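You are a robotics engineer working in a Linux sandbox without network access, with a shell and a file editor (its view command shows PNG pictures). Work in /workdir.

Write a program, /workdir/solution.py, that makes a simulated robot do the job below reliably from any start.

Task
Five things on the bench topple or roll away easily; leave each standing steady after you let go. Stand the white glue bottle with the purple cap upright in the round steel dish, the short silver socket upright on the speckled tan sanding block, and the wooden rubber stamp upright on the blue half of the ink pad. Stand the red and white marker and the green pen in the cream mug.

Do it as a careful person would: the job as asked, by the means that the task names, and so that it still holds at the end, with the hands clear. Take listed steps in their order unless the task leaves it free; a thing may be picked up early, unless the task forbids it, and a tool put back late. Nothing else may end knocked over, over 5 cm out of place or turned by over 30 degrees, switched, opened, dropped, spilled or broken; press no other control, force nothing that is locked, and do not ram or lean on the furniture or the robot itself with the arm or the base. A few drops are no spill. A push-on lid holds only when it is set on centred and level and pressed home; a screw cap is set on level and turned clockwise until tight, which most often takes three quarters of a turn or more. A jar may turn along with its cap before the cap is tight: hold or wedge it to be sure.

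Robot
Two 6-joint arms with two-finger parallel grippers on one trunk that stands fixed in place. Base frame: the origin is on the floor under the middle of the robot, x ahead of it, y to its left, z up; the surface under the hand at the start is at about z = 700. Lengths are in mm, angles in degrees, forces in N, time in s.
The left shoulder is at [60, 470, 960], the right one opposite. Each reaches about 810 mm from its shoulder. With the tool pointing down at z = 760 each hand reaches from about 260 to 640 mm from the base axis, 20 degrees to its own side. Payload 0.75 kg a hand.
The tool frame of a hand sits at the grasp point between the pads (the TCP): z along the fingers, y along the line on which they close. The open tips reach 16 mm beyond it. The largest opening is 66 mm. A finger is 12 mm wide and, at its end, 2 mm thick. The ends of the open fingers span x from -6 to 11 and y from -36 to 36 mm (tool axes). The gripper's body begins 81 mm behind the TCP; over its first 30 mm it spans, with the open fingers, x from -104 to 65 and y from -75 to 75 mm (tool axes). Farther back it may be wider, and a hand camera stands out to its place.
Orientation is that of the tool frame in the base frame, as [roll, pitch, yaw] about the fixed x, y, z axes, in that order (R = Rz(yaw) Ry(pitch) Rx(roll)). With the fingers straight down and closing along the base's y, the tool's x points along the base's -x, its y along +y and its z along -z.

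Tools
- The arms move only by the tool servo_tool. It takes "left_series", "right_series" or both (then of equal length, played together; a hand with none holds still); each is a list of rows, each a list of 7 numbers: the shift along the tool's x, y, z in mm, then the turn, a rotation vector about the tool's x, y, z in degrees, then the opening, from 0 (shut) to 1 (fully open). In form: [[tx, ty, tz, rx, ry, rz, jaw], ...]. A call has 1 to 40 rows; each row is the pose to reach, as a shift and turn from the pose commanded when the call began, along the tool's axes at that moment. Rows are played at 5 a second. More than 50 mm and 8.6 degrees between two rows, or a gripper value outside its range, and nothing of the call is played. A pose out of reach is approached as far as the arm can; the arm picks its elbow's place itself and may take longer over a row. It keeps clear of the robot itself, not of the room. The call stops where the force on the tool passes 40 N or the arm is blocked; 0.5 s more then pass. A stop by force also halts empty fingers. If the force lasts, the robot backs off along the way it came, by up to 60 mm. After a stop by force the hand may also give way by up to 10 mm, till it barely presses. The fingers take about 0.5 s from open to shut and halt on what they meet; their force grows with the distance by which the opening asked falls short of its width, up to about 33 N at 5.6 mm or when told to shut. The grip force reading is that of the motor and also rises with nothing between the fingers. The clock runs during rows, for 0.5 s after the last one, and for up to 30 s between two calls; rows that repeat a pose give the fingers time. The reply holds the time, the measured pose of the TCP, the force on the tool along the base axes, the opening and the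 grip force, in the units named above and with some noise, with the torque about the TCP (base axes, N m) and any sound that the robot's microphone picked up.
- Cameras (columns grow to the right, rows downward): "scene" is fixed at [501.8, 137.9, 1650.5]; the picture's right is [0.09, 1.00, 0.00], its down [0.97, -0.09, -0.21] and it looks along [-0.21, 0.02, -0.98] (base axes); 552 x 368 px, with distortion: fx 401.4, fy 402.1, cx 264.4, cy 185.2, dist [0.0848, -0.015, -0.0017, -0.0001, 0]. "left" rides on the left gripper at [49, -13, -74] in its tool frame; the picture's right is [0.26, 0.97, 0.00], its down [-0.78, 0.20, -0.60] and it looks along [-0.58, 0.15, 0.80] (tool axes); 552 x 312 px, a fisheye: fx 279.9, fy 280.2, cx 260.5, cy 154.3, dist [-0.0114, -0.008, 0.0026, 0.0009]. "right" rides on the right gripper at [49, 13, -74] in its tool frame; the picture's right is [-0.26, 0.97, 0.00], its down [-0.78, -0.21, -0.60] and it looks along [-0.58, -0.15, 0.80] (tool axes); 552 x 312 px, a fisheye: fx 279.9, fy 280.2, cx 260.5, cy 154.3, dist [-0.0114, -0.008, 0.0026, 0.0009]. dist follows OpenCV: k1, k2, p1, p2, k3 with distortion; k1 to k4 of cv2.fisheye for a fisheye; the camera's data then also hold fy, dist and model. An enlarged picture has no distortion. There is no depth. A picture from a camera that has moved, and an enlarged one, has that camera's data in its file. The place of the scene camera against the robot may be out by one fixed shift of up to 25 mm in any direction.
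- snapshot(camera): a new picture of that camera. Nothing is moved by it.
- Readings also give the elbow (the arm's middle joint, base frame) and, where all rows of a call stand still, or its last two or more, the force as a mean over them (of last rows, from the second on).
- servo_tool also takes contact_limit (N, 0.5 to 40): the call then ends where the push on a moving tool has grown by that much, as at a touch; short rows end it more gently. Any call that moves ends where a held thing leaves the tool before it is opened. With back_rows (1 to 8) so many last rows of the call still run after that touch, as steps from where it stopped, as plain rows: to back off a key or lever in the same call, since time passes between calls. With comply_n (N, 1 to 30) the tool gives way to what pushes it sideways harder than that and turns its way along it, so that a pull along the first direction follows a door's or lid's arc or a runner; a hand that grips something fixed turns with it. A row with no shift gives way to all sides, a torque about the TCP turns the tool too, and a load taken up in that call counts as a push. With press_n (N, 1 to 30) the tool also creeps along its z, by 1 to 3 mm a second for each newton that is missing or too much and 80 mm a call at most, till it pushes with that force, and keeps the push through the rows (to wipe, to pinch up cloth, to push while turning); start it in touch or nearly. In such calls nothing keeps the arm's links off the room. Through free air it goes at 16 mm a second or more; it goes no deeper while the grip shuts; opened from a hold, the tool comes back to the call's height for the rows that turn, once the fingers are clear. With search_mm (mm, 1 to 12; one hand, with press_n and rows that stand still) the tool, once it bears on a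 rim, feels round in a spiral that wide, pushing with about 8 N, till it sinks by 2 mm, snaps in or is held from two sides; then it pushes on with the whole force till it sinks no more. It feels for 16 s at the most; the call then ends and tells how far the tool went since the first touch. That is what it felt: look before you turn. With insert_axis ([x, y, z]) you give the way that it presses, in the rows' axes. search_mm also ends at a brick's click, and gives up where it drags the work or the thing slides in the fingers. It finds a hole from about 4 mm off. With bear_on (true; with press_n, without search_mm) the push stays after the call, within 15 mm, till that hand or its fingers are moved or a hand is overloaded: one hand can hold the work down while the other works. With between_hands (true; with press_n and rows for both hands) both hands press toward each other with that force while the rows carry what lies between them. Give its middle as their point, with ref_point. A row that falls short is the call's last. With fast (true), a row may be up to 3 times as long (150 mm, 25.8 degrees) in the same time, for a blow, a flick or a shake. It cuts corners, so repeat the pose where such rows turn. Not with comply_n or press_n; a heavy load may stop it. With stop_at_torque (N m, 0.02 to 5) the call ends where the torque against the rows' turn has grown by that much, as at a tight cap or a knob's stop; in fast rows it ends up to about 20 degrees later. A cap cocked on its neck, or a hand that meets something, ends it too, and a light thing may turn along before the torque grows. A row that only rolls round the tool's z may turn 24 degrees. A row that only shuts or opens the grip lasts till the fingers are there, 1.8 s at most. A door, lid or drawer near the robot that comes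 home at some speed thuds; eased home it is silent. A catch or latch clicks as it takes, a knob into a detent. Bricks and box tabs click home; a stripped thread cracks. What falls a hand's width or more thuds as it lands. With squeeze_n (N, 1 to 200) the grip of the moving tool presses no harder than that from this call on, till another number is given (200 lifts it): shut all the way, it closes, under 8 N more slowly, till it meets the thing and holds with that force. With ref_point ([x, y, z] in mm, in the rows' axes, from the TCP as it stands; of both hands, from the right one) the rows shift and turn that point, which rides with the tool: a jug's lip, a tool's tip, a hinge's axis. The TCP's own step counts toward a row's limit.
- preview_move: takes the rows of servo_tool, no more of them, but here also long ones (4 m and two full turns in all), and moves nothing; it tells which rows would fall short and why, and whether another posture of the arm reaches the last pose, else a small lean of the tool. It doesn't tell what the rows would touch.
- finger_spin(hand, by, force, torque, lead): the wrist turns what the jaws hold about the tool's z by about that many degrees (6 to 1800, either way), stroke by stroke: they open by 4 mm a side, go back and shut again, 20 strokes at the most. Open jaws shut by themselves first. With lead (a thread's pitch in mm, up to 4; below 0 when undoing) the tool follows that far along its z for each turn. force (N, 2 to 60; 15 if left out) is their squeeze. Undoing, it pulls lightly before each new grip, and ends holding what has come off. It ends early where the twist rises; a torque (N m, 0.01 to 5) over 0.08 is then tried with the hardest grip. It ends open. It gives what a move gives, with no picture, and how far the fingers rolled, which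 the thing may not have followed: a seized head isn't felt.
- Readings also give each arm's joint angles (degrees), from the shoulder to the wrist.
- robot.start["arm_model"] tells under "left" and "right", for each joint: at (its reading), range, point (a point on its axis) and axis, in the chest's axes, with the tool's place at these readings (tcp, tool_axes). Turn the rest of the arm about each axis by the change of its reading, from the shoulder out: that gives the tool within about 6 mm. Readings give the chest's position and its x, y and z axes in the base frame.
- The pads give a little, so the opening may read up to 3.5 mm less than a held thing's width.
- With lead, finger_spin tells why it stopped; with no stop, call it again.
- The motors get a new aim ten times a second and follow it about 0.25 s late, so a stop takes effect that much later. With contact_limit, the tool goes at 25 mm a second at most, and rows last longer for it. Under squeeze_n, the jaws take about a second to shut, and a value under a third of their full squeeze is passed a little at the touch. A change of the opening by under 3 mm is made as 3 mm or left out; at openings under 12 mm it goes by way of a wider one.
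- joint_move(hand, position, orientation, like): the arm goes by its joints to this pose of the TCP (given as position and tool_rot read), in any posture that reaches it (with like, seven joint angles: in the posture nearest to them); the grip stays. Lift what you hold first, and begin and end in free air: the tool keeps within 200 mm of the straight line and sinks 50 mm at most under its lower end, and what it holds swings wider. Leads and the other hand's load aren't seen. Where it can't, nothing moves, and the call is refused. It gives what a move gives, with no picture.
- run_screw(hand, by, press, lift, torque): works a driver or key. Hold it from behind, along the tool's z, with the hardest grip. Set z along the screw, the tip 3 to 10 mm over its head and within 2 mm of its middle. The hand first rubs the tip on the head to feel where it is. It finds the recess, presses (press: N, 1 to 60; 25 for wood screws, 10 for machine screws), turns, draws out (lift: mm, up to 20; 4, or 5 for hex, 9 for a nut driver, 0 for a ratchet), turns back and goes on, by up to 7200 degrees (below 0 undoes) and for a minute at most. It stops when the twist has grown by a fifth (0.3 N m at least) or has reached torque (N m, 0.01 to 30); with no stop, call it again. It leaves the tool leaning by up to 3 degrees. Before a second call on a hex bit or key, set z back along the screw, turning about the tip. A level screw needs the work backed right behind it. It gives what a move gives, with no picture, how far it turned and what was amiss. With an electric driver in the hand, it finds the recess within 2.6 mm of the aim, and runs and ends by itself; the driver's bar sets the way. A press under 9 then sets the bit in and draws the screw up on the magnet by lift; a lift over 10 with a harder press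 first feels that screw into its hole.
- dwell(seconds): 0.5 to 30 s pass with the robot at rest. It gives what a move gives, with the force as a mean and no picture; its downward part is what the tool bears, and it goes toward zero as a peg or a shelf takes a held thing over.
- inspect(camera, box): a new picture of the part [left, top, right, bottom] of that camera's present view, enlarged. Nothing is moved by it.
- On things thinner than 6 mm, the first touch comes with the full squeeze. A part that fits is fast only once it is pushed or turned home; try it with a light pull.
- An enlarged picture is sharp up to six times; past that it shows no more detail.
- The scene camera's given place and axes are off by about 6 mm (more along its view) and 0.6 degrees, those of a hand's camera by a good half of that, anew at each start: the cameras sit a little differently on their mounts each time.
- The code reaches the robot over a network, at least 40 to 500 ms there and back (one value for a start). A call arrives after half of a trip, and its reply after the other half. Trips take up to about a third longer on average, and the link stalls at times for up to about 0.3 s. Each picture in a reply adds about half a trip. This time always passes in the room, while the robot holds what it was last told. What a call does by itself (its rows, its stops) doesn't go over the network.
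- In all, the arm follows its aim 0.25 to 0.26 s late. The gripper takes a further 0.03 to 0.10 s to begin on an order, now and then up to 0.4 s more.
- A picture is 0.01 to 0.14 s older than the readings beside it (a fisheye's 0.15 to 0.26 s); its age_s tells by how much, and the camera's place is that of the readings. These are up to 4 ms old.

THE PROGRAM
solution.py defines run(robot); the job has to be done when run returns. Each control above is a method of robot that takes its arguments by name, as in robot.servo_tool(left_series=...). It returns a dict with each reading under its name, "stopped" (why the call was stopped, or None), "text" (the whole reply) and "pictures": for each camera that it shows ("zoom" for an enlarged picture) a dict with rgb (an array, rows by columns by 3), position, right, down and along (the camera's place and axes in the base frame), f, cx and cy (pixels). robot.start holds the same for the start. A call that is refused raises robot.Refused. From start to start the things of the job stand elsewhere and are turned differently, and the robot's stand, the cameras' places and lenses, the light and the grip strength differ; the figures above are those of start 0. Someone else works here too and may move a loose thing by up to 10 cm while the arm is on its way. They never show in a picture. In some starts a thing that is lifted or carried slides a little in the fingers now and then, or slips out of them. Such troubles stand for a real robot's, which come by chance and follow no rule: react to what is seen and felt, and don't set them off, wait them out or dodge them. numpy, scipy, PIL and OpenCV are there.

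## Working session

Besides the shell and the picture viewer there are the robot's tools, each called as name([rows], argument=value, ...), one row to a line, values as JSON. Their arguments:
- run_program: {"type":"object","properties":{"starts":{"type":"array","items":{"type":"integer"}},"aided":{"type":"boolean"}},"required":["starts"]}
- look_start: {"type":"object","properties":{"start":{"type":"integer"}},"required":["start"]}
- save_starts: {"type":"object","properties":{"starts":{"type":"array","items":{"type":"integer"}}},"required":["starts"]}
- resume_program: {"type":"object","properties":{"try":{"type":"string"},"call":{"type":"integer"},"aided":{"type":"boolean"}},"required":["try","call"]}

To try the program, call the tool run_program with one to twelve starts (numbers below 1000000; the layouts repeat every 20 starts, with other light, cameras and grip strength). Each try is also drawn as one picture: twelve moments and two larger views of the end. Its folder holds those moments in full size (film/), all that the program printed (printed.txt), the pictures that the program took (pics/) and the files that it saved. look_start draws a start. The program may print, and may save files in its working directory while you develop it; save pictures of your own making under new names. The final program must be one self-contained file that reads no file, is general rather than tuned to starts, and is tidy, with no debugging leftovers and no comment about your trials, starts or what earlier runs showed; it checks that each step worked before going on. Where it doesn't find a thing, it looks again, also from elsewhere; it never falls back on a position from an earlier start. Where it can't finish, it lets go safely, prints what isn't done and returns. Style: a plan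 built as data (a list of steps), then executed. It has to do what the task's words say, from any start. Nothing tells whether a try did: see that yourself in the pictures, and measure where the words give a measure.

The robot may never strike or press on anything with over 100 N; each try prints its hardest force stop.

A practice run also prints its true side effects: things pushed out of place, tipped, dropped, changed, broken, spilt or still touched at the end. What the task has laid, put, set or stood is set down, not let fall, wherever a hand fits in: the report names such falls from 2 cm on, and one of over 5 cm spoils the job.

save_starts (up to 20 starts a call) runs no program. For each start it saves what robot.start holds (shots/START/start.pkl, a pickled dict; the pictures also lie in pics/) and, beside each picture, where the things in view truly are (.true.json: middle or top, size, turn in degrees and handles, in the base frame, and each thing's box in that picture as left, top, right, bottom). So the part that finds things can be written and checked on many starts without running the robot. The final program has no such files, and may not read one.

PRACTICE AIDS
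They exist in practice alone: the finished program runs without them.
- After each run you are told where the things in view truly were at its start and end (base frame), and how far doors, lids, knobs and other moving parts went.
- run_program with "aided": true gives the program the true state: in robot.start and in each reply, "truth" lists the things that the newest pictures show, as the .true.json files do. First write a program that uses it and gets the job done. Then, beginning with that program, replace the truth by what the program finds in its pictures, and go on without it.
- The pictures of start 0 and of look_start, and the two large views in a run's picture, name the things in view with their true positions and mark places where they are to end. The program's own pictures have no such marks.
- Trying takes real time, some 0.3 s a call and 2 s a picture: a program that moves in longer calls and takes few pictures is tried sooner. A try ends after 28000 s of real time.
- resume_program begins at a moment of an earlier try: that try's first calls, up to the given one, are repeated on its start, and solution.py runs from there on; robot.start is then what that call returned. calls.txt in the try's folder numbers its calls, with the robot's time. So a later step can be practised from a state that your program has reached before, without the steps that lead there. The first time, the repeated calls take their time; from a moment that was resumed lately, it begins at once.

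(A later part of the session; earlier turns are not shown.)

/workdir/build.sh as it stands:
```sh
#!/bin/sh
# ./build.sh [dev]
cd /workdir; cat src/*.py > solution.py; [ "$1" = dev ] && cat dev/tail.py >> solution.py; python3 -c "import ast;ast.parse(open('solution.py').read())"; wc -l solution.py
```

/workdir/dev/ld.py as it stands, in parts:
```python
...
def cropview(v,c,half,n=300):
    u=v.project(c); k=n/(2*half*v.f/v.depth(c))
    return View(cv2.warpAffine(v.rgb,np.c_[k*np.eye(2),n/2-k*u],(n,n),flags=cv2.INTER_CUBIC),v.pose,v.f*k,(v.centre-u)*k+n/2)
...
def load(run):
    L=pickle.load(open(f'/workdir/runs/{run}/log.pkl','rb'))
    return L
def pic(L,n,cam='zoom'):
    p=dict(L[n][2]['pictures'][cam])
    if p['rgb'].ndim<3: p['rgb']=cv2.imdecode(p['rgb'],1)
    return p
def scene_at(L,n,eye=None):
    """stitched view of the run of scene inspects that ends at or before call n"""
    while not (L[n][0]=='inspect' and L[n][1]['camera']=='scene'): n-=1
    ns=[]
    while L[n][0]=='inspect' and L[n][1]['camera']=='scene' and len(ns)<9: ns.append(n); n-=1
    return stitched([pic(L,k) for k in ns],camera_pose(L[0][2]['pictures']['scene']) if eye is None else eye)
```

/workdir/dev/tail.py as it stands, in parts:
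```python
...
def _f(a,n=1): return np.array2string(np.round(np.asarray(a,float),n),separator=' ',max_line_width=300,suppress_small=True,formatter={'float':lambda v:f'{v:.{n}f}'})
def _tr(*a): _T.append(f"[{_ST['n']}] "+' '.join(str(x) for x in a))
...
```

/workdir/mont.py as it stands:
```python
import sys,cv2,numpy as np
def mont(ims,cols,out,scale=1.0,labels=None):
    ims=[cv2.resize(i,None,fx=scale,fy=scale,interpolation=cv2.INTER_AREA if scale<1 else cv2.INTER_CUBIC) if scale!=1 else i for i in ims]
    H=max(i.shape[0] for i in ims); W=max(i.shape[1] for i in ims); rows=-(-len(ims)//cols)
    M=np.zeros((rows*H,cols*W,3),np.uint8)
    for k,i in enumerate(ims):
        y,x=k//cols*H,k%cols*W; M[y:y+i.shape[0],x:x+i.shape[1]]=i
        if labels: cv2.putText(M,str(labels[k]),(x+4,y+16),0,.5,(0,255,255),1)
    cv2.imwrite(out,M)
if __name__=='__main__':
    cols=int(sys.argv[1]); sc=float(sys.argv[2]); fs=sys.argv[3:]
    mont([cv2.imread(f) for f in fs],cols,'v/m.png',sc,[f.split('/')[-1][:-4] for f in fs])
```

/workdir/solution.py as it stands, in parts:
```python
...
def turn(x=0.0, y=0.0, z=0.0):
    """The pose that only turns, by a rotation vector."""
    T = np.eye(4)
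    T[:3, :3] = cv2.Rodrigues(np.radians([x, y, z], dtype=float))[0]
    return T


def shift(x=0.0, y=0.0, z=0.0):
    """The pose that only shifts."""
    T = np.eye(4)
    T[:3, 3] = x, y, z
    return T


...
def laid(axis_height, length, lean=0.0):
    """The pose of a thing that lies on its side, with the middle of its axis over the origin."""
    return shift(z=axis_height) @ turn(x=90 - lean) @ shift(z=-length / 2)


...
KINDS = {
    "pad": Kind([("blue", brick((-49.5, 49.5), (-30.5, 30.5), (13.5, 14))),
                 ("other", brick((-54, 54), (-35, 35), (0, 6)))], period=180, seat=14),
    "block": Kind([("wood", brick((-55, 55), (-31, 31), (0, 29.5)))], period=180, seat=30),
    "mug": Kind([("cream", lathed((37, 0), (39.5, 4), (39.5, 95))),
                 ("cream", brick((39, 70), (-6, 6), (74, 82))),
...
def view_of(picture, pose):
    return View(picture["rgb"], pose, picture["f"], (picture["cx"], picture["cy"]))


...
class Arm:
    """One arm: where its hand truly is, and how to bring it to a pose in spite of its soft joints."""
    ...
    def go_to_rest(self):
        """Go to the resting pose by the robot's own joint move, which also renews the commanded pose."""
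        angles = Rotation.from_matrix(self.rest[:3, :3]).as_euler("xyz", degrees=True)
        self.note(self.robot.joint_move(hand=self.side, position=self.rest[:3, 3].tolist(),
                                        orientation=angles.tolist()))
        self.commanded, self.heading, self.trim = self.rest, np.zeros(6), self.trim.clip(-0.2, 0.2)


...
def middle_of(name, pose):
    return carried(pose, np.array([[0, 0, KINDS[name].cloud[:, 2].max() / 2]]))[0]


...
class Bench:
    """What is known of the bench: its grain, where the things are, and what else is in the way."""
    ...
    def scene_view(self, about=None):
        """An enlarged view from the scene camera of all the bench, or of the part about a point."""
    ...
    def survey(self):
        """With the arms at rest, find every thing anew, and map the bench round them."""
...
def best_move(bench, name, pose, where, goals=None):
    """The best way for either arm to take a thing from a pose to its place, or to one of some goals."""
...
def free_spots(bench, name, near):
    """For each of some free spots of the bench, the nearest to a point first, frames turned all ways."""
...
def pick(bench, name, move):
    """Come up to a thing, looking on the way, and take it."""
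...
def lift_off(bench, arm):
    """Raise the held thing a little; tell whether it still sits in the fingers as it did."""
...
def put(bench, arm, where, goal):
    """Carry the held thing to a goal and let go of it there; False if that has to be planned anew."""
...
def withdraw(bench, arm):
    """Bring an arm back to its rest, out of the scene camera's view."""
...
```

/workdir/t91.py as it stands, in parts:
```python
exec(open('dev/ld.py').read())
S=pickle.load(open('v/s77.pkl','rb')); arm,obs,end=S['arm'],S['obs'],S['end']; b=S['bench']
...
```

run_program(starts=[77,85,86,87,88,89,90,91,92,93,94], aided=false)

```text
start 77: the program ran to its end; ended at 602 s after 279 calls; force stops 0; side effects: none; picture: runs/028_start77/film.png
truly, at the start (base frame, mm): glue bottle middle [231.0, -384.0, 787.0], turned -1.0 degrees; screw dish top [500.0, -340.0, 714.0], turned -90.0 degrees; 19 mm socket middle [489.0, -181.0, 714.0], turned -155.0 degrees; sanding block middle [550.0, -200.0, 715.0], turned -90.0 degrees; rubber stamp middle [569.0, -83.0, 739.0], turned -34.0 degrees; ink pad top [445.0, 57.0, 714.0], turned -15.0 degrees; marker pen middle [233.0, -278.0, 709.0], turned -60.0 degrees; mug middle [385.0, -159.0, 747.0], turned -17.0 degrees; pen middle [255.0, -37.0, 705.0], turned 111.0 degrees; spray bottle trigger middle [494.0, -566.0, 925.0], turned to -0.0 degrees (shut 0.0, open 20.0); ink pad middle [454.0, 92.0, 708.0], turned -15.0 degrees; steel parts dish middle [500.0, -340.0, 721.0], turned -90.0 degrees; spray bottle middle [530.0, -560.0, 835.0], turned 10.0 degrees; spare plate screw middle [478.0, -504.0, 704.0], turned 170.0 degrees; spare plate screw middle [524.0, -458.0, 704.0], turned 40.0 degrees
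truly, at the end (base frame, mm): glue bottle middle [505.0, -336.0, 801.0], turned -136.0 degrees; screw dish top [500.0, -340.0, 714.0], turned -90.0 degrees; 19 mm socket middle [549.0, -201.0, 744.0], turned 55.0 degrees; sanding block middle [550.0, -200.0, 715.0], turned -90.0 degrees; rubber stamp middle [445.0, 56.0, 753.0], turned -13.0 degrees; ink pad top [445.0, 57.0, 714.0], turned -15.0 degrees; marker pen middle [355.0, -155.0, 771.0], turned -177.0 degrees; mug middle [385.0, -159.0, 747.0], turned -17.0 degrees; pen middle [379.0, -166.0, 769.0], turned -108.0 degrees
truly, parts that move: spray bottle trigger turns from 0 (shut) to 20 (open) degrees: -0 at the start, -0 to -0 on the way, -0 at the end; parts drawer slides from 0 (shut) to 330 (open) mm: 0 at the start, 0 to 0 on the way, 0 at the end; spare castor wheel turns from 0 (shut) to 360 (open) degrees: -0 at the start, -0 to -0 on the way, -0 at the end; tool drawer slides from 0 (shut) to 330 (open) mm: 0 at the start, 0 to 0 on the way, 0 at the end
pen to mug: the pen isn't where it was
done: all five things stand in their places

start 85: the program ran to its end; ended at 665 s after 349 calls; force stops 0; side effects: none; picture: runs/028_start85/film.png
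truly, at the start (base frame, mm): glue bottle middle [570.0, -139.0, 787.0], turned -161.0 degrees; screw dish top [665.0, 113.0, 714.0], turned -45.0 degrees; 19 mm socket middle [403.0, 103.0, 714.0], turned 160.0 degrees; sanding block middle [601.0, 247.0, 715.0], turned -45.0 degrees; rubber stamp middle [436.0, 322.0, 739.0], turned -30.0 degrees; ink pad top [356.0, 278.0, 714.0], turned 127.0 degrees; marker pen middle [431.0, -6.0, 709.0], turned 27.0 degrees; mug middle [484.0, 192.0, 747.0], turned -67.0 degrees; pen middle [294.0, 103.0, 705.0], turned -24.0 degrees; ink pad middle [327.0, 256.0, 708.0], turned 127.0 degrees
truly, at the end (base frame, mm): glue bottle middle [665.0, 112.0, 801.0], turned -135.0 degrees; screw dish top [665.0, 113.0, 714.0], turned -45.0 degrees; 19 mm socket middle [601.0, 246.0, 744.0], turned 150.0 degrees; sanding block middle [602.0, 247.0, 715.0], turned -45.0 degrees; rubber stamp middle [359.0, 275.0, 753.0], turned -55.0 degrees; ink pad top [356.0, 278.0, 714.0], turned 127.0 degrees; marker pen middle [465.0, 198.0, 772.0], turned 29.0 degrees; mug middle [484.0, 192.0, 747.0], turned -67.0 degrees; pen middle [482.0, 199.0, 766.0], turned -101.0 degrees
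truly, parts that move: spray bottle trigger turns from 0 (shut) to 20 (open) degrees: -0 at the start, -0 to -0 on the way, -0 at the end; parts drawer slides from 0 (shut) to 330 (open) mm: 0 at the start, 0 to 0 on the way, 0 at the end; spare castor wheel turns from 0 (shut) to 360 (open) degrees: -0 at the start, -0 to -0 on the way, -0 at the end; tool drawer slides from 0 (shut) to 330 (open) mm: 0 at the start, 0 to 0 on the way, 0 at the end
bottle to dish: the bottle slipped out of the fingers
done: all five things stand in their places

start 86: the program ran to its end; ended at 583 s after 313 calls; force stops 0; side effects: none; picture: runs/028_start86/film.png
truly, at the start (base frame, mm): glue bottle middle [308.0, -159.0, 787.0], turned -89.0 degrees; screw dish top [500.0, -40.0, 714.0], turned -90.0 degrees; 19 mm socket middle [342.0, 59.0, 714.0], turned 178.0 degrees; sanding block middle [550.0, 100.0, 715.0], turned -90.0 degrees; rubber stamp middle [538.0, 210.0, 739.0], turned 150.0 degrees; ink pad top [307.0, 434.0, 714.0], turned -103.0 degrees; marker pen middle [237.0, -31.0, 709.0], turned -85.0 degrees; mug middle [428.0, 143.0, 747.0], turned 174.0 degrees; pen middle [272.0, 179.0, 705.0], turned -161.0 degrees; spray bottle middle [530.0, -260.0, 835.0], turned 10.0 degrees; ink pad middle [342.0, 426.0, 708.0], turned -103.0 degrees; steel parts dish middle [500.0, -40.0, 721.0], turned -90.0 degrees; spare plate screw middle [494.0, -142.0, 704.0], turned -70.0 degrees; spare plate screw middle [478.0, -204.0, 704.0], turned 170.0 degrees; spare plate screw middle [524.0, -158.0, 704.0], turned 40.0 degrees; spare castor wheel middle [612.0, -195.0, 724.0], turned to -0.0 degrees (shut 0.0, open 360.0)
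truly, at the end (base frame, mm): glue bottle middle [503.0, -37.0, 801.0], turned -117.0 degrees; screw dish top [500.0, -40.0, 714.0], turned -90.0 degrees; 19 mm socket middle [553.0, 94.0, 744.0], turned -178.0 degrees; sanding block middle [550.0, 100.0, 715.0], turned -90.0 degrees; rubber stamp middle [308.0, 431.0, 753.0], turned 76.0 degrees; ink pad top [307.0, 434.0, 714.0], turned -103.0 degrees; marker pen middle [432.0, 130.0, 772.0], turned 34.0 degrees; mug middle [428.0, 143.0, 747.0], turned 174.0 degrees; pen middle [453.0, 132.0, 765.0], turned 84.0 degrees
truly, parts that move: spare castor wheel turns from 0 (shut) to 360 (open) degrees: -0 at the start, -0 to -0 on the way, -0 at the end; parts drawer slides from 0 (shut) to 330 (open) mm: 0 at the start, 0 to 0 on the way, 0 at the end; tool drawer slides from 0 (shut) to 330 (open) mm: 0 at the start, 0 to 0 on the way, 0 at the end
marker to mug: the marker slipped out of the fingers
done: all five things stand in their places

start 87: the program ran to its end; ended at 540 s after 314 calls; force stops 0; side effects: none; picture: runs/028_start87/film.png
truly, at the start (base frame, mm): glue bottle middle [414.0, -279.0, 787.0], turned 20.0 degrees; screw dish top [550.0, -240.0, 714.0], turned -90.0 degrees; 19 mm socket middle [423.0, -181.0, 714.0], turned -107.0 degrees; sanding block middle [600.0, -100.0, 715.0], turned -90.0 degrees; rubber stamp middle [575.0, 55.0, 739.0], turned 122.0 degrees; ink pad top [471.0, 132.0, 714.0], turned 92.0 degrees; marker pen middle [298.0, -234.0, 709.0], turned 94.0 degrees; mug middle [417.0, -75.0, 747.0], turned -177.0 degrees; pen middle [399.0, -2.0, 705.0], turned 4.0 degrees; ink pad middle [435.0, 131.0, 708.0], turned 92.0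 degrees
truly, at the end (base frame, mm): glue bottle middle [556.0, -238.0, 801.0], turned 21.0 degrees; screw dish top [550.0, -240.0, 714.0], turned -90.0 degrees; 19 mm socket middle [601.0, -103.0, 744.0], turned -105.0 degrees; sanding block middle [600.0, -100.0, 715.0], turned -90.0 degrees; rubber stamp middle [469.0, 133.0, 753.0], turned 92.0 degrees; ink pad top [471.0, 132.0, 714.0], turned 92.0 degrees; marker pen middle [452.0, -76.0, 773.0], turned -8.0 degrees; mug middle [417.0, -75.0, 747.0], turned -177.0 degrees; pen middle [440.0, -86.0, 766.0], turned 163.0 degrees
truly, parts that move: parts drawer slides from 0 (shut) to 330 (open) mm: 0 at the start, 0 to 0 on the way, 0 at the end; spare castor wheel turns from 0 (shut) to 360 (open) degrees: -0 at the start, -0 to -0 on the way, -0 at the end; tool drawer slides from 0 (shut) to 330 (open) mm: 0 at the start, 0 to 0 on the way, 0 at the end
bottle to dish: the bottle slid in the fingers, and was set down again
done: all five things stand in their places

start 88: the program ran to its end; ended at 500 s after 271 calls; force stops 0; side effects: none; picture: runs/028_start88/film.png
truly, at the start (base frame, mm): glue bottle middle [349.0, -73.0, 787.0], turned -34.0 degrees; screw dish top [550.0, 10.0, 714.0], turned -90.0 degrees; 19 mm socket middle [388.0, 130.0, 714.0], turned 137.0 degrees; sanding block middle [600.0, 150.0, 715.0], turned -90.0 degrees; rubber stamp middle [526.0, 344.0, 739.0], turned -61.0 degrees; ink pad top [387.0, 359.0, 714.0], turned 56.0 degrees; marker pen middle [377.0, 79.0, 709.0], turned -4.0 degrees; mug middle [486.0, 184.0, 747.0], turned 176.0 degrees; pen middle [283.0, 200.0, 705.0], turned -110.0 degrees; spray bottle trigger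 middle [544.0, -216.0, 925.0], turned to -0.0 degrees (shut 0.0, open 20.0); steel parts dish middle [550.0, 10.0, 721.0], turned -90.0 degrees; spare plate screw middle [544.0, -92.0, 704.0], turned -70.0 degrees; spare plate screw middle [528.0, -154.0, 704.0], turned 170.0 degrees; spray bottle middle [580.0, -210.0, 835.0], turned 10.0 degrees; spare plate screw middle [574.0, -108.0, 704.0], turned 40.0 degrees; parts drawer middle [417.0, 80.0, 591.0], slid to 0.0 (shut 0.0, open 330.0)
truly, at the end (base frame, mm): glue bottle middle [550.0, 11.0, 801.0], turned 2.0 degrees; screw dish top [550.0, 10.0, 714.0], turned -90.0 degrees; 19 mm socket middle [597.0, 164.0, 744.0], turned 61.0 degrees; sanding block middle [600.0, 150.0, 715.0], turned -90.0 degrees; rubber stamp middle [389.0, 359.0, 753.0], turned -126.0 degrees; ink pad top [387.0, 359.0, 714.0], turned 56.0 degrees; marker pen middle [513.0, 194.0, 771.0], turned -135.0 degrees; mug middle [486.0, 184.0, 747.0], turned 176.0 degrees; pen middle [499.0, 201.0, 767.0], turned -138.0 degrees
truly, parts that move: spray bottle trigger turns from 0 (shut) to 20 (open) degrees: -0 at the start, -0 to -0 on the way, -0 at the end; parts drawer slides from 0 (shut) to 330 (open) mm: 0 at the start, 0 to 0 on the way, 0 at the end; spare castor wheel turns from 0 (shut) to 360 (open) degrees: -0 at the start, -0 to -0 on the way, -0 at the end; tool drawer slides from 0 (shut) to 330 (open) mm: 0 at the start, 0 to 0 on the way, 0 at the end
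done: all five things stand in their places

start 89: the program ran to its end; ended at 573 s after 270 calls; force stops 0; side effects: none; picture: runs/028_start89/film.png
truly, at the start (base frame, mm): glue bottle middle [340.0, -284.0, 787.0], turned -76.0 degrees; screw dish top [550.0, -240.0, 714.0], turned -90.0 degrees; 19 mm socket middle [445.0, -289.0, 714.0], turned 74.0 degrees; sanding block middle [600.0, -100.0, 715.0], turned -90.0 degrees; rubber stamp middle [543.0, 113.0, 739.0], turned 55.0 degrees; ink pad top [397.0, 209.0, 714.0], turned -157.0 degrees; marker pen middle [305.0, -129.0, 709.0], turned 157.0 degrees; mug middle [495.0, -70.0, 747.0], turned 102.0 degrees; pen middle [270.0, 54.0, 705.0], turned -99.0 degrees; spray bottle middle [580.0, -460.0, 835.0], turned 10.0 degrees; ink pad middle [411.0, 176.0, 708.0], turned -157.0 degrees; spare plate screw middle [544.0, -342.0, 704.0], turned -70.0 degrees; spare plate screw middle [528.0, -404.0, 704.0], turned 170.0 degrees; steel parts dish middle [550.0, -240.0, 721.0], turned -90.0 degrees; spare plate screw middle [574.0, -358.0, 704.0], turned 40.0 degrees; spare castor wheel middle [662.0, -395.0, 724.0], turned to -0.0 degrees (shut 0.0, open 360.0)
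truly, at the end (base frame, mm): glue bottle middle [555.0, -239.0, 801.0], turned -75.0 degrees; screw dish top [550.0, -240.0, 714.0], turned -90.0 degrees; 19 mm socket middle [610.0, -97.0, 744.0], turned 90.0 degrees; sanding block middle [600.0, -100.0, 715.0], turned -90.0 degrees; rubber stamp middle [400.0, 207.0, 753.0], turned 24.0 degrees; ink pad top [397.0, 209.0, 714.0], turned -157.0 degrees; marker pen middle [517.0, -92.0, 773.0], turned 167.0 degrees; mug middle [495.0, -70.0, 747.0], turned 102.0 degrees; pen middle [498.0, -77.0, 766.0], turned 65.0 degrees
truly, parts that move: spare castor wheel turns from 0 (shut) to 360 (open) degrees: -0 at the start, -0 to -0 on the way, -0 at the end; parts drawer slides from 0 (shut) to 330 (open) mm: 0 at the start, 0 to 0 on the way, 0 at the end; spray bottle trigger turns from 0 (shut) to 20 (open) degrees: -0 at the start, -0 to -0 on the way, -0 at the end; tool drawer slides from 0 (shut) to 330 (open) mm: 0 at the start, 0 to 0 on the way, 0 at the end
done: all five things stand in their places

start 90: the program ran to its end; ended at 663 s after 301 calls; force stops 0; side effects: none; picture: runs/028_start90/film.png
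truly, at the start (base frame, mm): glue bottle middle [276.0, -343.0, 787.0], turned 144.0 degrees; screw dish top [500.0, -290.0, 714.0], turned -90.0 degrees; 19 mm socket middle [339.0, -185.0, 714.0], turned 96.0 degrees; sanding block middle [550.0, -150.0, 715.0], turned -90.0 degrees; rubber stamp middle [502.0, 37.0, 739.0], turned -143.0 degrees; ink pad top [357.0, 113.0, 714.0], turned 90.0 degrees; marker pen middle [244.0, -184.0, 709.0], turned -34.0 degrees; mug middle [418.0, -82.0, 747.0], turned -163.0 degrees; pen middle [258.0, -101.0, 705.0], turned -13.0 degrees; spray bottle trigger middle [494.0, -516.0, 925.0], turned to -0.0 degrees (shut 0.0, open 20.0); ink pad middle [321.0, 113.0, 708.0], turned 90.0 degrees; spray bottle middle [530.0, -510.0, 835.0], turned 10.0 degrees; spare plate screw middle [493.0, -392.0, 704.0], turned -70.0 degrees; spare plate screw middle [478.0, -454.0, 704.0], turned 170.0 degrees; spare plate screw middle [524.0, -408.0, 704.0], turned 40.0 degrees; steel parts dish middle [500.0, -290.0, 721.0], turned -90.0 degrees
truly, at the end (base frame, mm): glue bottle middle [502.0, -287.0, 801.0], turned 139.0 degrees; screw dish top [500.0, -290.0, 714.0], turned -90.0 degrees; 19 mm socket middle [552.0, -149.0, 744.0], turned -30.0 degrees; sanding block middle [550.0, -150.0, 715.0], turned -90.0 degrees; rubber stamp middle [356.0, 113.0, 753.0], turned -89.0 degrees; ink pad top [357.0, 113.0, 714.0], turned 90.0 degrees; marker pen middle [453.0, -80.0, 773.0], turned -12.0 degrees; mug middle [418.0, -82.0, 747.0], turned -163.0 degrees; pen middle [439.0, -88.0, 766.0], turned -25.0 degrees
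truly, parts that move: spray bottle trigger turns from 0 (shut) to 20 (open) degrees: -0 at the start, -0 to -0 on the way, -0 at the end; parts drawer slides from 0 (shut) to 330 (open) mm: 0 at the start, 0 to 0 on the way, 0 at the end; spare castor wheel turns from 0 (shut) to 360 (open) degrees: -0 at the start, -0 to -0 on the way, -0 at the end; tool drawer slides from 0 (shut) to 330 (open) mm: 0 at the start, 0 to 0 on the way, 0 at the end
bottle to dish: the bottle slipped out of the fingers
done: all five things stand in their places

start 91: the program ran to its end; ended at 713 s after 355 calls; force stops 0; side effects: none; picture: runs/028_start91/film.png
truly, at the start (base frame, mm): glue bottle middle [334.0, -290.0, 787.0], turned 85.0 degrees; screw dish top [500.0, -290.0, 714.0], turned -90.0 degrees; 19 mm socket middle [373.0, -199.0, 714.0], turned 63.0 degrees; sanding block middle [550.0, -150.0, 715.0], turned -90.0 degrees; rubber stamp middle [562.0, -21.0, 739.0], turned -155.0 degrees; ink pad top [398.0, 138.0, 714.0], turned -58.0 degrees; marker pen middle [277.0, -253.0, 709.0], turned -86.0 degrees; mug middle [395.0, -47.0, 747.0], turned -27.0 degrees; pen middle [265.0, -11.0, 705.0], turned -80.0 degrees; ink pad middle [429.0, 157.0, 708.0], turned -58.0 degrees; spray bottle middle [530.0, -510.0, 835.0], turned 10.0 degrees; steel parts dish middle [500.0, -290.0, 721.0], turned -90.0 degrees; spare plate screw middle [494.0, -392.0, 704.0], turned -70.0 degrees; spare plate screw middle [478.0, -454.0, 704.0], turned 170.0 degrees; spare plate screw middle [524.0, -408.0, 704.0], turned 40.0 degrees; spare castor wheel middle [612.0, -445.0, 724.0], turned to -0.0 degrees (shut 0.0, open 360.0)
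truly, at the end (base frame, mm): glue bottle middle [505.0, -289.0, 801.0], turned 75.0 degrees; screw dish top [500.0, -290.0, 714.0], turned -90.0 degrees; 19 mm socket middle [549.0, -149.0, 744.0], turned 153.0 degrees; sanding block middle [550.0, -150.0, 715.0], turned -90.0 degrees; rubber stamp middle [399.0, 136.0, 753.0], turned -60.0 degrees; ink pad top [398.0, 138.0, 714.0], turned -58.0 degrees; marker pen middle [396.0, -44.0, 772.0], turned 154.0 degrees; mug middle [395.0, -47.0, 747.0], turned -27.0 degrees; pen middle [382.0, -28.0, 767.0], turned 31.0 degrees
truly, parts that move: spare castor wheel turns from 0 (shut) to 360 (open) degrees: -0 at the start, -0 to -0 on the way, -0 at the end; parts drawer slides from 0 (shut) to 330 (open) mm: 0 at the start, 0 to 0 on the way, 0 at the end; tool drawer slides from 0 (shut) to 330 (open) mm: 0 at the start, 0 to 0 on the way, 0 at the end
bottle to dish: the bottle slipped out of the fingers
done: all five things stand in their places

start 92: the program ran to its end; ended at 504 s after 274 calls; force stops 0; side effects: none; picture: runs/028_start92/film.png
truly, at the start (base frame, mm): glue bottle middle [317.0, -282.0, 787.0], turned 119.0 degrees; screw dish top [550.0, -240.0, 714.0], turned -90.0 degrees; 19 mm socket middle [434.0, -250.0, 714.0], turned -68.0 degrees; sanding block middle [600.0, -100.0, 715.0], turned -90.0 degrees; rubber stamp middle [510.0, 46.0, 739.0], turned -140.0 degrees; ink pad top [488.0, 201.0, 714.0], turned 125.0 degrees; marker pen middle [389.0, -171.0, 709.0], turned 164.0 degrees; mug middle [424.0, -59.0, 747.0], turned 20.0 degrees; pen middle [287.0, -49.0, 705.0], turned -89.0 degrees; spray bottle trigger middle [544.0, -466.0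, 925.0], turned to -0.0 degrees (shut 0.0, open 20.0); ink pad middle [458.0, 180.0, 708.0], turned 125.0 degrees; spray bottle middle [580.0, -460.0, 835.0], turned 10.0 degrees
truly, at the end (base frame, mm): glue bottle middle [553.0, -238.0, 801.0], turned 110.0 degrees; screw dish top [550.0, -240.0, 714.0], turned -90.0 degrees; 19 mm socket middle [594.0, -100.0, 744.0], turned -31.0 degrees; sanding block middle [600.0, -100.0, 715.0], turned -90.0 degrees; rubber stamp middle [487.0, 201.0, 753.0], turned -54.0 degrees; ink pad top [488.0, 200.0, 714.0], turned 125.0 degrees; marker pen middle [408.0, -51.0, 771.0], turned 104.0 degrees; mug middle [424.0, -59.0, 747.0], turned 20.0 degrees; pen middle [414.0, -77.0, 767.0], turned -11.0 degrees
truly, parts that move: spray bottle trigger turns from 0 (shut) to 20 (open) degrees: -0 at the start, -0 to -0 on the way, -0 at the end; parts drawer slides from 0 (shut) to 330 (open) mm: 0 at the start, 0 to 0 on the way, 0 at the end; spare castor wheel turns from 0 (shut) to 360 (open) degrees: -0 at the start, -0 to -0 on the way, -0 at the end; tool drawer slides from 0 (shut) to 330 (open) mm: 0 at the start, 0 to 0 on the way, 0 at the end
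done: all five things stand in their places

start 93: the program ran to its end; ended at 551 s after 274 calls; force stops 0; side effects: none; picture: runs/028_start93/film.png
truly, at the start (base frame, mm): glue bottle middle [378.0, -66.0, 787.0], turned -37.0 degrees; screw dish top [512.0, 5.0, 714.0], turned 1.0 degrees; 19 mm socket middle [486.0, 183.0, 714.0], turned -97.0 degrees; sanding block middle [600.0, 150.0, 715.0], turned -90.0 degrees; rubber stamp middle [575.0, 336.0, 739.0], turned 4.0 degrees; ink pad top [400.0, 388.0, 714.0], turned -74.0 degrees; marker pen middle [375.0, 51.0, 709.0], turned 90.0 degrees; mug middle [418.0, 210.0, 747.0], turned -88.0 degrees; pen middle [264.0, 281.0, 705.0], turned -86.0 degrees; spray bottle trigger middle [544.0, -216.0, 925.0], turned to -0.0 degrees (shut 0.0, open 20.0); ink pad middle [435.0, 398.0, 708.0], turned -74.0 degrees; steel parts dish middle [512.0, 5.0, 721.0], turned 1.0 degrees; spray bottle middle [580.0, -210.0, 835.0], turned 10.0 degrees; spare plate screw middle [544.0, -92.0, 704.0], turned -70.0 degrees; spare plate screw middle [528.0, -154.0, 704.0], turned 170.0 degrees
truly, at the end (base frame, mm): glue bottle middle [514.0, 4.0, 801.0], turned -30.0 degrees; 19 mm socket middle [601.0, 165.0, 744.0], turned 52.0 degrees; sanding block middle [600.0, 150.0, 715.0], turned -90.0 degrees; rubber stamp middle [404.0, 387.0, 753.0], turned -73.0 degrees; ink pad top [400.0, 388.0, 714.0], turned -74.0 degrees; marker pen middle [407.0, 218.0, 772.0], turned -128.0 degrees; mug middle [418.0, 210.0, 747.0], turned -88.0 degrees; pen middle [399.0, 231.0, 769.0], turned 55.0 degrees
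truly, parts that move: spray bottle trigger turns from 0 (shut) to 20 (open) degrees: -0 at the start, -0 to -0 on the way, -0 at the end; parts drawer slides from 0 (shut) to 330 (open) mm: 0 at the start, 0 to 0 on the way, 0 at the end; spare castor wheel turns from 0 (shut) to 360 (open) degrees: -0 at the start, -0 to -0 on the way, -0 at the end; tool drawer slides from 0 (shut) to 330 (open) mm: 0 at the start, 0 to 0 on the way, 0 at the end; raised staple slides from 0 (shut) to 4 (open) mm: 0 at the start, 0 to 0 on the way, 0 at the end
done: all five things stand in their places

start 94: the program ran to its end; ended at 555 s after 265 calls; force stops 0; side effects: none; picture: runs/028_start94/film.png
truly, at the start (base frame, mm): glue bottle middle [270.0, -348.0, 787.0], turned 36.0 degrees; screw dish top [500.0, -240.0, 714.0], turned -90.0 degrees; 19 mm socket middle [384.0, -301.0, 714.0], turned -73.0 degrees; sanding block middle [550.0, -100.0, 715.0], turned -90.0 degrees; rubber stamp middle [503.0, 70.0, 739.0], turned 99.0 degrees; ink pad top [375.0, 228.0, 714.0], turned -164.0 degrees; marker pen middle [325.0, -92.0, 709.0], turned 83.0 degrees; mug middle [419.0, -82.0, 747.0], turned 65.0 degrees; pen middle [247.0, 2.0, 705.0], turned 121.0 degrees; spray bottle middle [530.0, -460.0, 835.0], turned 10.0 degrees; ink pad middle [385.0, 193.0, 708.0], turned -164.0 degrees; spare plate screw middle [478.0, -404.0, 704.0], turned 170.0 degrees; spare plate screw middle [493.0, -342.0, 704.0], turned -70.0 degrees; spare plate screw middle [524.0, -358.0, 704.0], turned 40.0 degrees; steel parts dish middle [500.0, -240.0, 721.0], turned -90.0 degrees; spare castor wheel middle [612.0, -395.0, 724.0], turned to -0.0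 degrees (shut 0.0, open 360.0)
truly, at the end (base frame, mm): glue bottle middle [507.0, -237.0, 801.0], turned 39.0 degrees; screw dish top [500.0, -240.0, 714.0], turned -90.0 degrees; 19 mm socket middle [552.0, -99.0, 744.0], turned -118.0 degrees; sanding block middle [550.0, -100.0, 715.0], turned -90.0 degrees; rubber stamp middle [375.0, 231.0, 753.0], turned -164.0 degrees; ink pad top [375.0, 228.0, 714.0], turned -164.0 degrees; marker pen middle [427.0, -104.0, 772.0], turned 150.0 degrees; mug middle [419.0, -82.0, 747.0], turned 65.0 degrees; pen middle [412.0, -114.0, 768.0], turned 152.0 degrees
truly, parts that move: spare castor wheel turns from 0 (shut) to 360 (open) degrees: -0 at the start, -0 to -0 on the way, -0 at the end; parts drawer slides from 0 (shut) to 330 (open) mm: 0 at the start, 0 to 0 on the way, 0 at the end; spray bottle trigger turns from 0 (shut) to 20 (open) degrees: -0 at the start, -0 to -0 on the way, -0 at the end; tool drawer slides from 0 (shut) to 330 (open) mm: 0 at the start, 0 to 0 on the way, 0 at the end
done: all five things stand in their places
```

```bash
cd /workdir; cp solution.py v/solution_028.py; cp -r src v/src_028
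cat > t93.py <<'E'
exec(open('dev/ld.py').read())
for run in sys.argv[1:]:
    L=load(run); eye=L[0][2]['eye']; ims=[]
    def add(v,c,t,half=32):
        w=cropview(v,np.array(c,float),half,200); im=w.rgb[:,:,::-1].copy(); cv2.putText(im,t,(3,14),0,.45,(0,255,255),1); ims.append(im)
    for n,(c,k,o) in enumerate(L):
        st=o.get('state')
        if 'laid' in o: add(scene_at(L,n,eye),middle_of('socket',o['laid']),f'S{n}')
        if st and not st['held'] and 'socket' in st['poses'] and st['poses']['socket'][2,2]<.9:
            add(view_of(pic(L,n),st['pose']@st['lens']),middle_of('socket',st['poses']['socket']),str(n))
while len(ims)%5: ims.append(ims[0]*0)
cv2.imwrite('v/m.png',np.vstack([np.hstack(ims[i:i+5]) for i in range(0,len(ims),5)]))
E
python3 t93.py 027_start0
```

```text
(no output)
```

View /workdir/runs/028_start91/film.png

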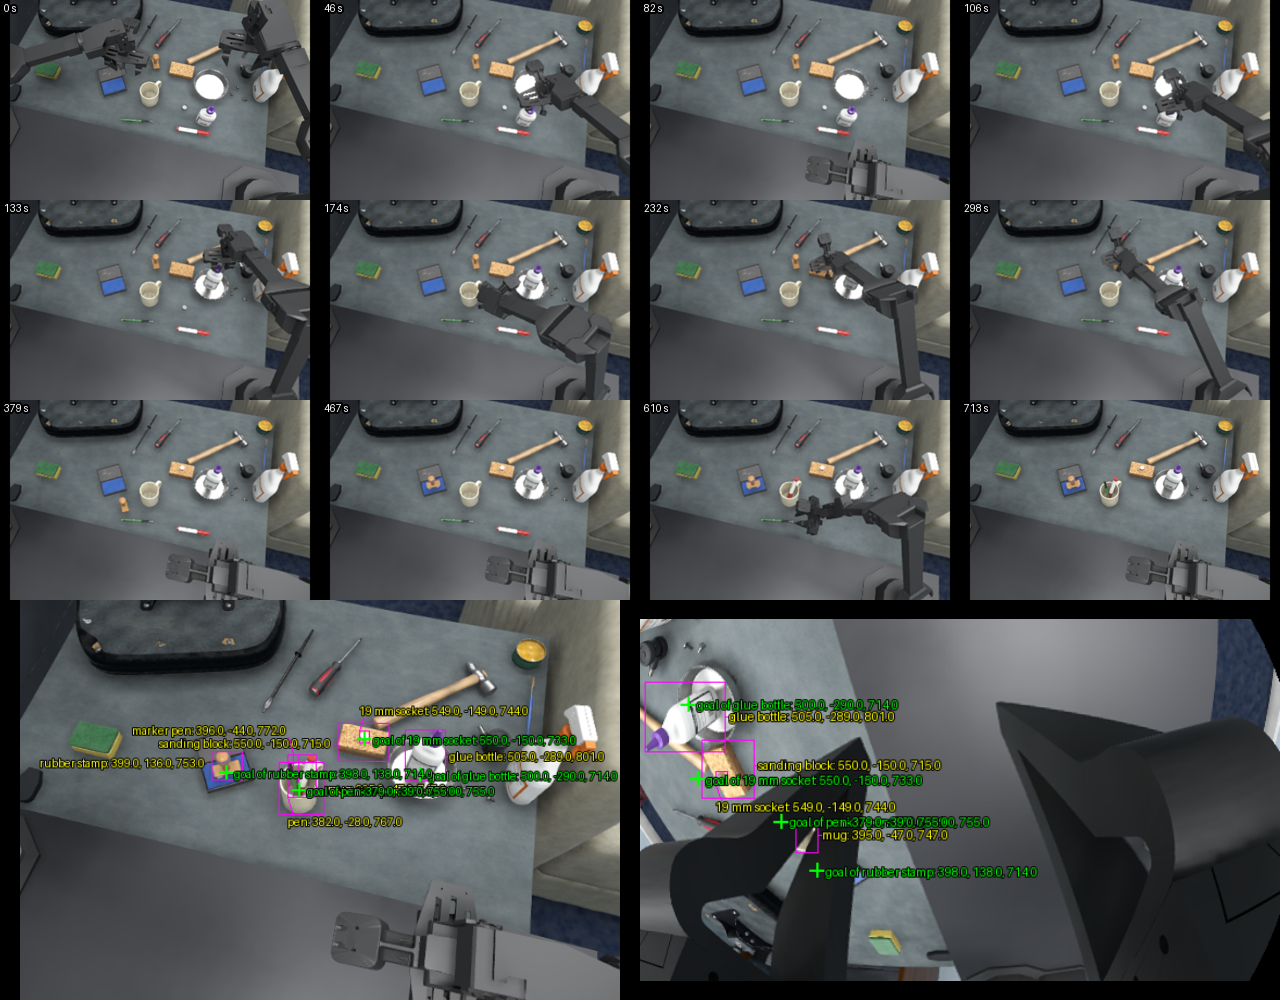

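View /workdir/v/m.png

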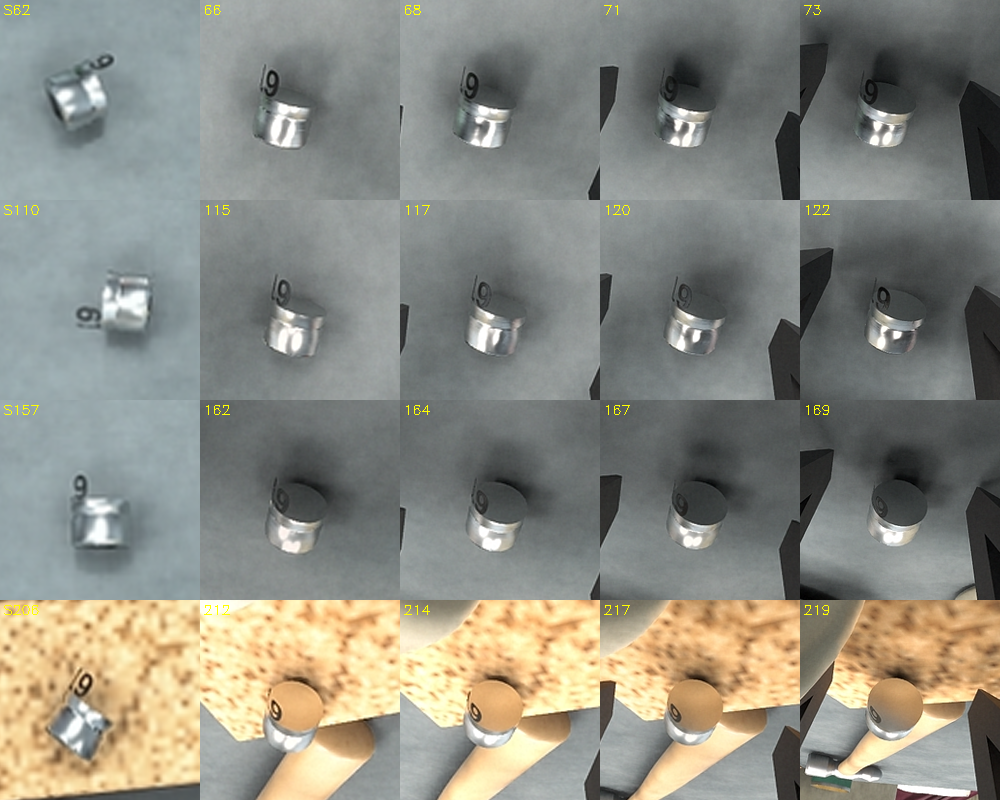

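```bash
cd /workdir && cat > dev/dog.py <<'E'

# ---- dev: watchdog
import threading as _th, os as _os
_dog=_th.Timer(2400,lambda:_os._exit(3)); _dog.daemon=True; _dog.start()
E
cat > dev/lay.py <<'E'

# ---- dev: lay the socket down at several places and look at it
KINDS['socket'].lying=(laid(11.5,28),); KINDS['socket'].rests=[np.eye(4),laid(11.5,28)]
_verdict=Bench.verdict
Bench.verdict=lambda b,v,n: (True if n=='socket' and b.poses[n][2,2]<0.9 else _verdict(b,v,n))
def _run(robot):
    rng=np.random.default_rng(int(abs(robot.start['right_position'][1]*10)))
    arms=[Arm(robot,s) for s in('left','right')]
    for arm in sorted(arms,key=lambda a:-abs(a.reading[1,3])): arm.go_to_rest()
    bench=Bench(robot,arms); bench.survey()
    for k in range(3):
        pose=bench.poses['socket']; move=None
        for _ in range(8):
            near=pose[:2,3]+rng.normal(0,90,2); near[0]=np.clip(near[0],280,500)
            frames=free_spots(bench,'socket',near)[0]
            if k==2: frames=np.array([bench.poses['block']@shift(rng.uniform(-20,20),0,30)@turn(z=a) for a in range(0,360,30)])
            frames=np.roll(frames,rng.integers(12),0)[:3]@turn(z=rng.uniform(0,30))
            move=best_move(bench,'socket',pose,None,frames@laid(11.5,28))
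            if move: break
        if not move: continue
        try:
            pick(bench,'socket',move); lift_off(bench,move.arm); put(bench,move.arm,None,move.goal)
        finally: withdraw(bench,move.arm)
        _tr('LAID',_f(middle_of('socket',bench.poses['socket'])),_f(bench.poses['socket'][:3,2],2))
        bench.scene_view(); _LOG[-1][2].update(laid=bench.poses['socket'],poses=dict(bench.poses))
    raise SystemError('data only')
E
./build.sh dev; cat dev/dog.py dev/lay.py >> solution.py; grep -c "while" solution.py
```

```text
1815 solution.py
2
```

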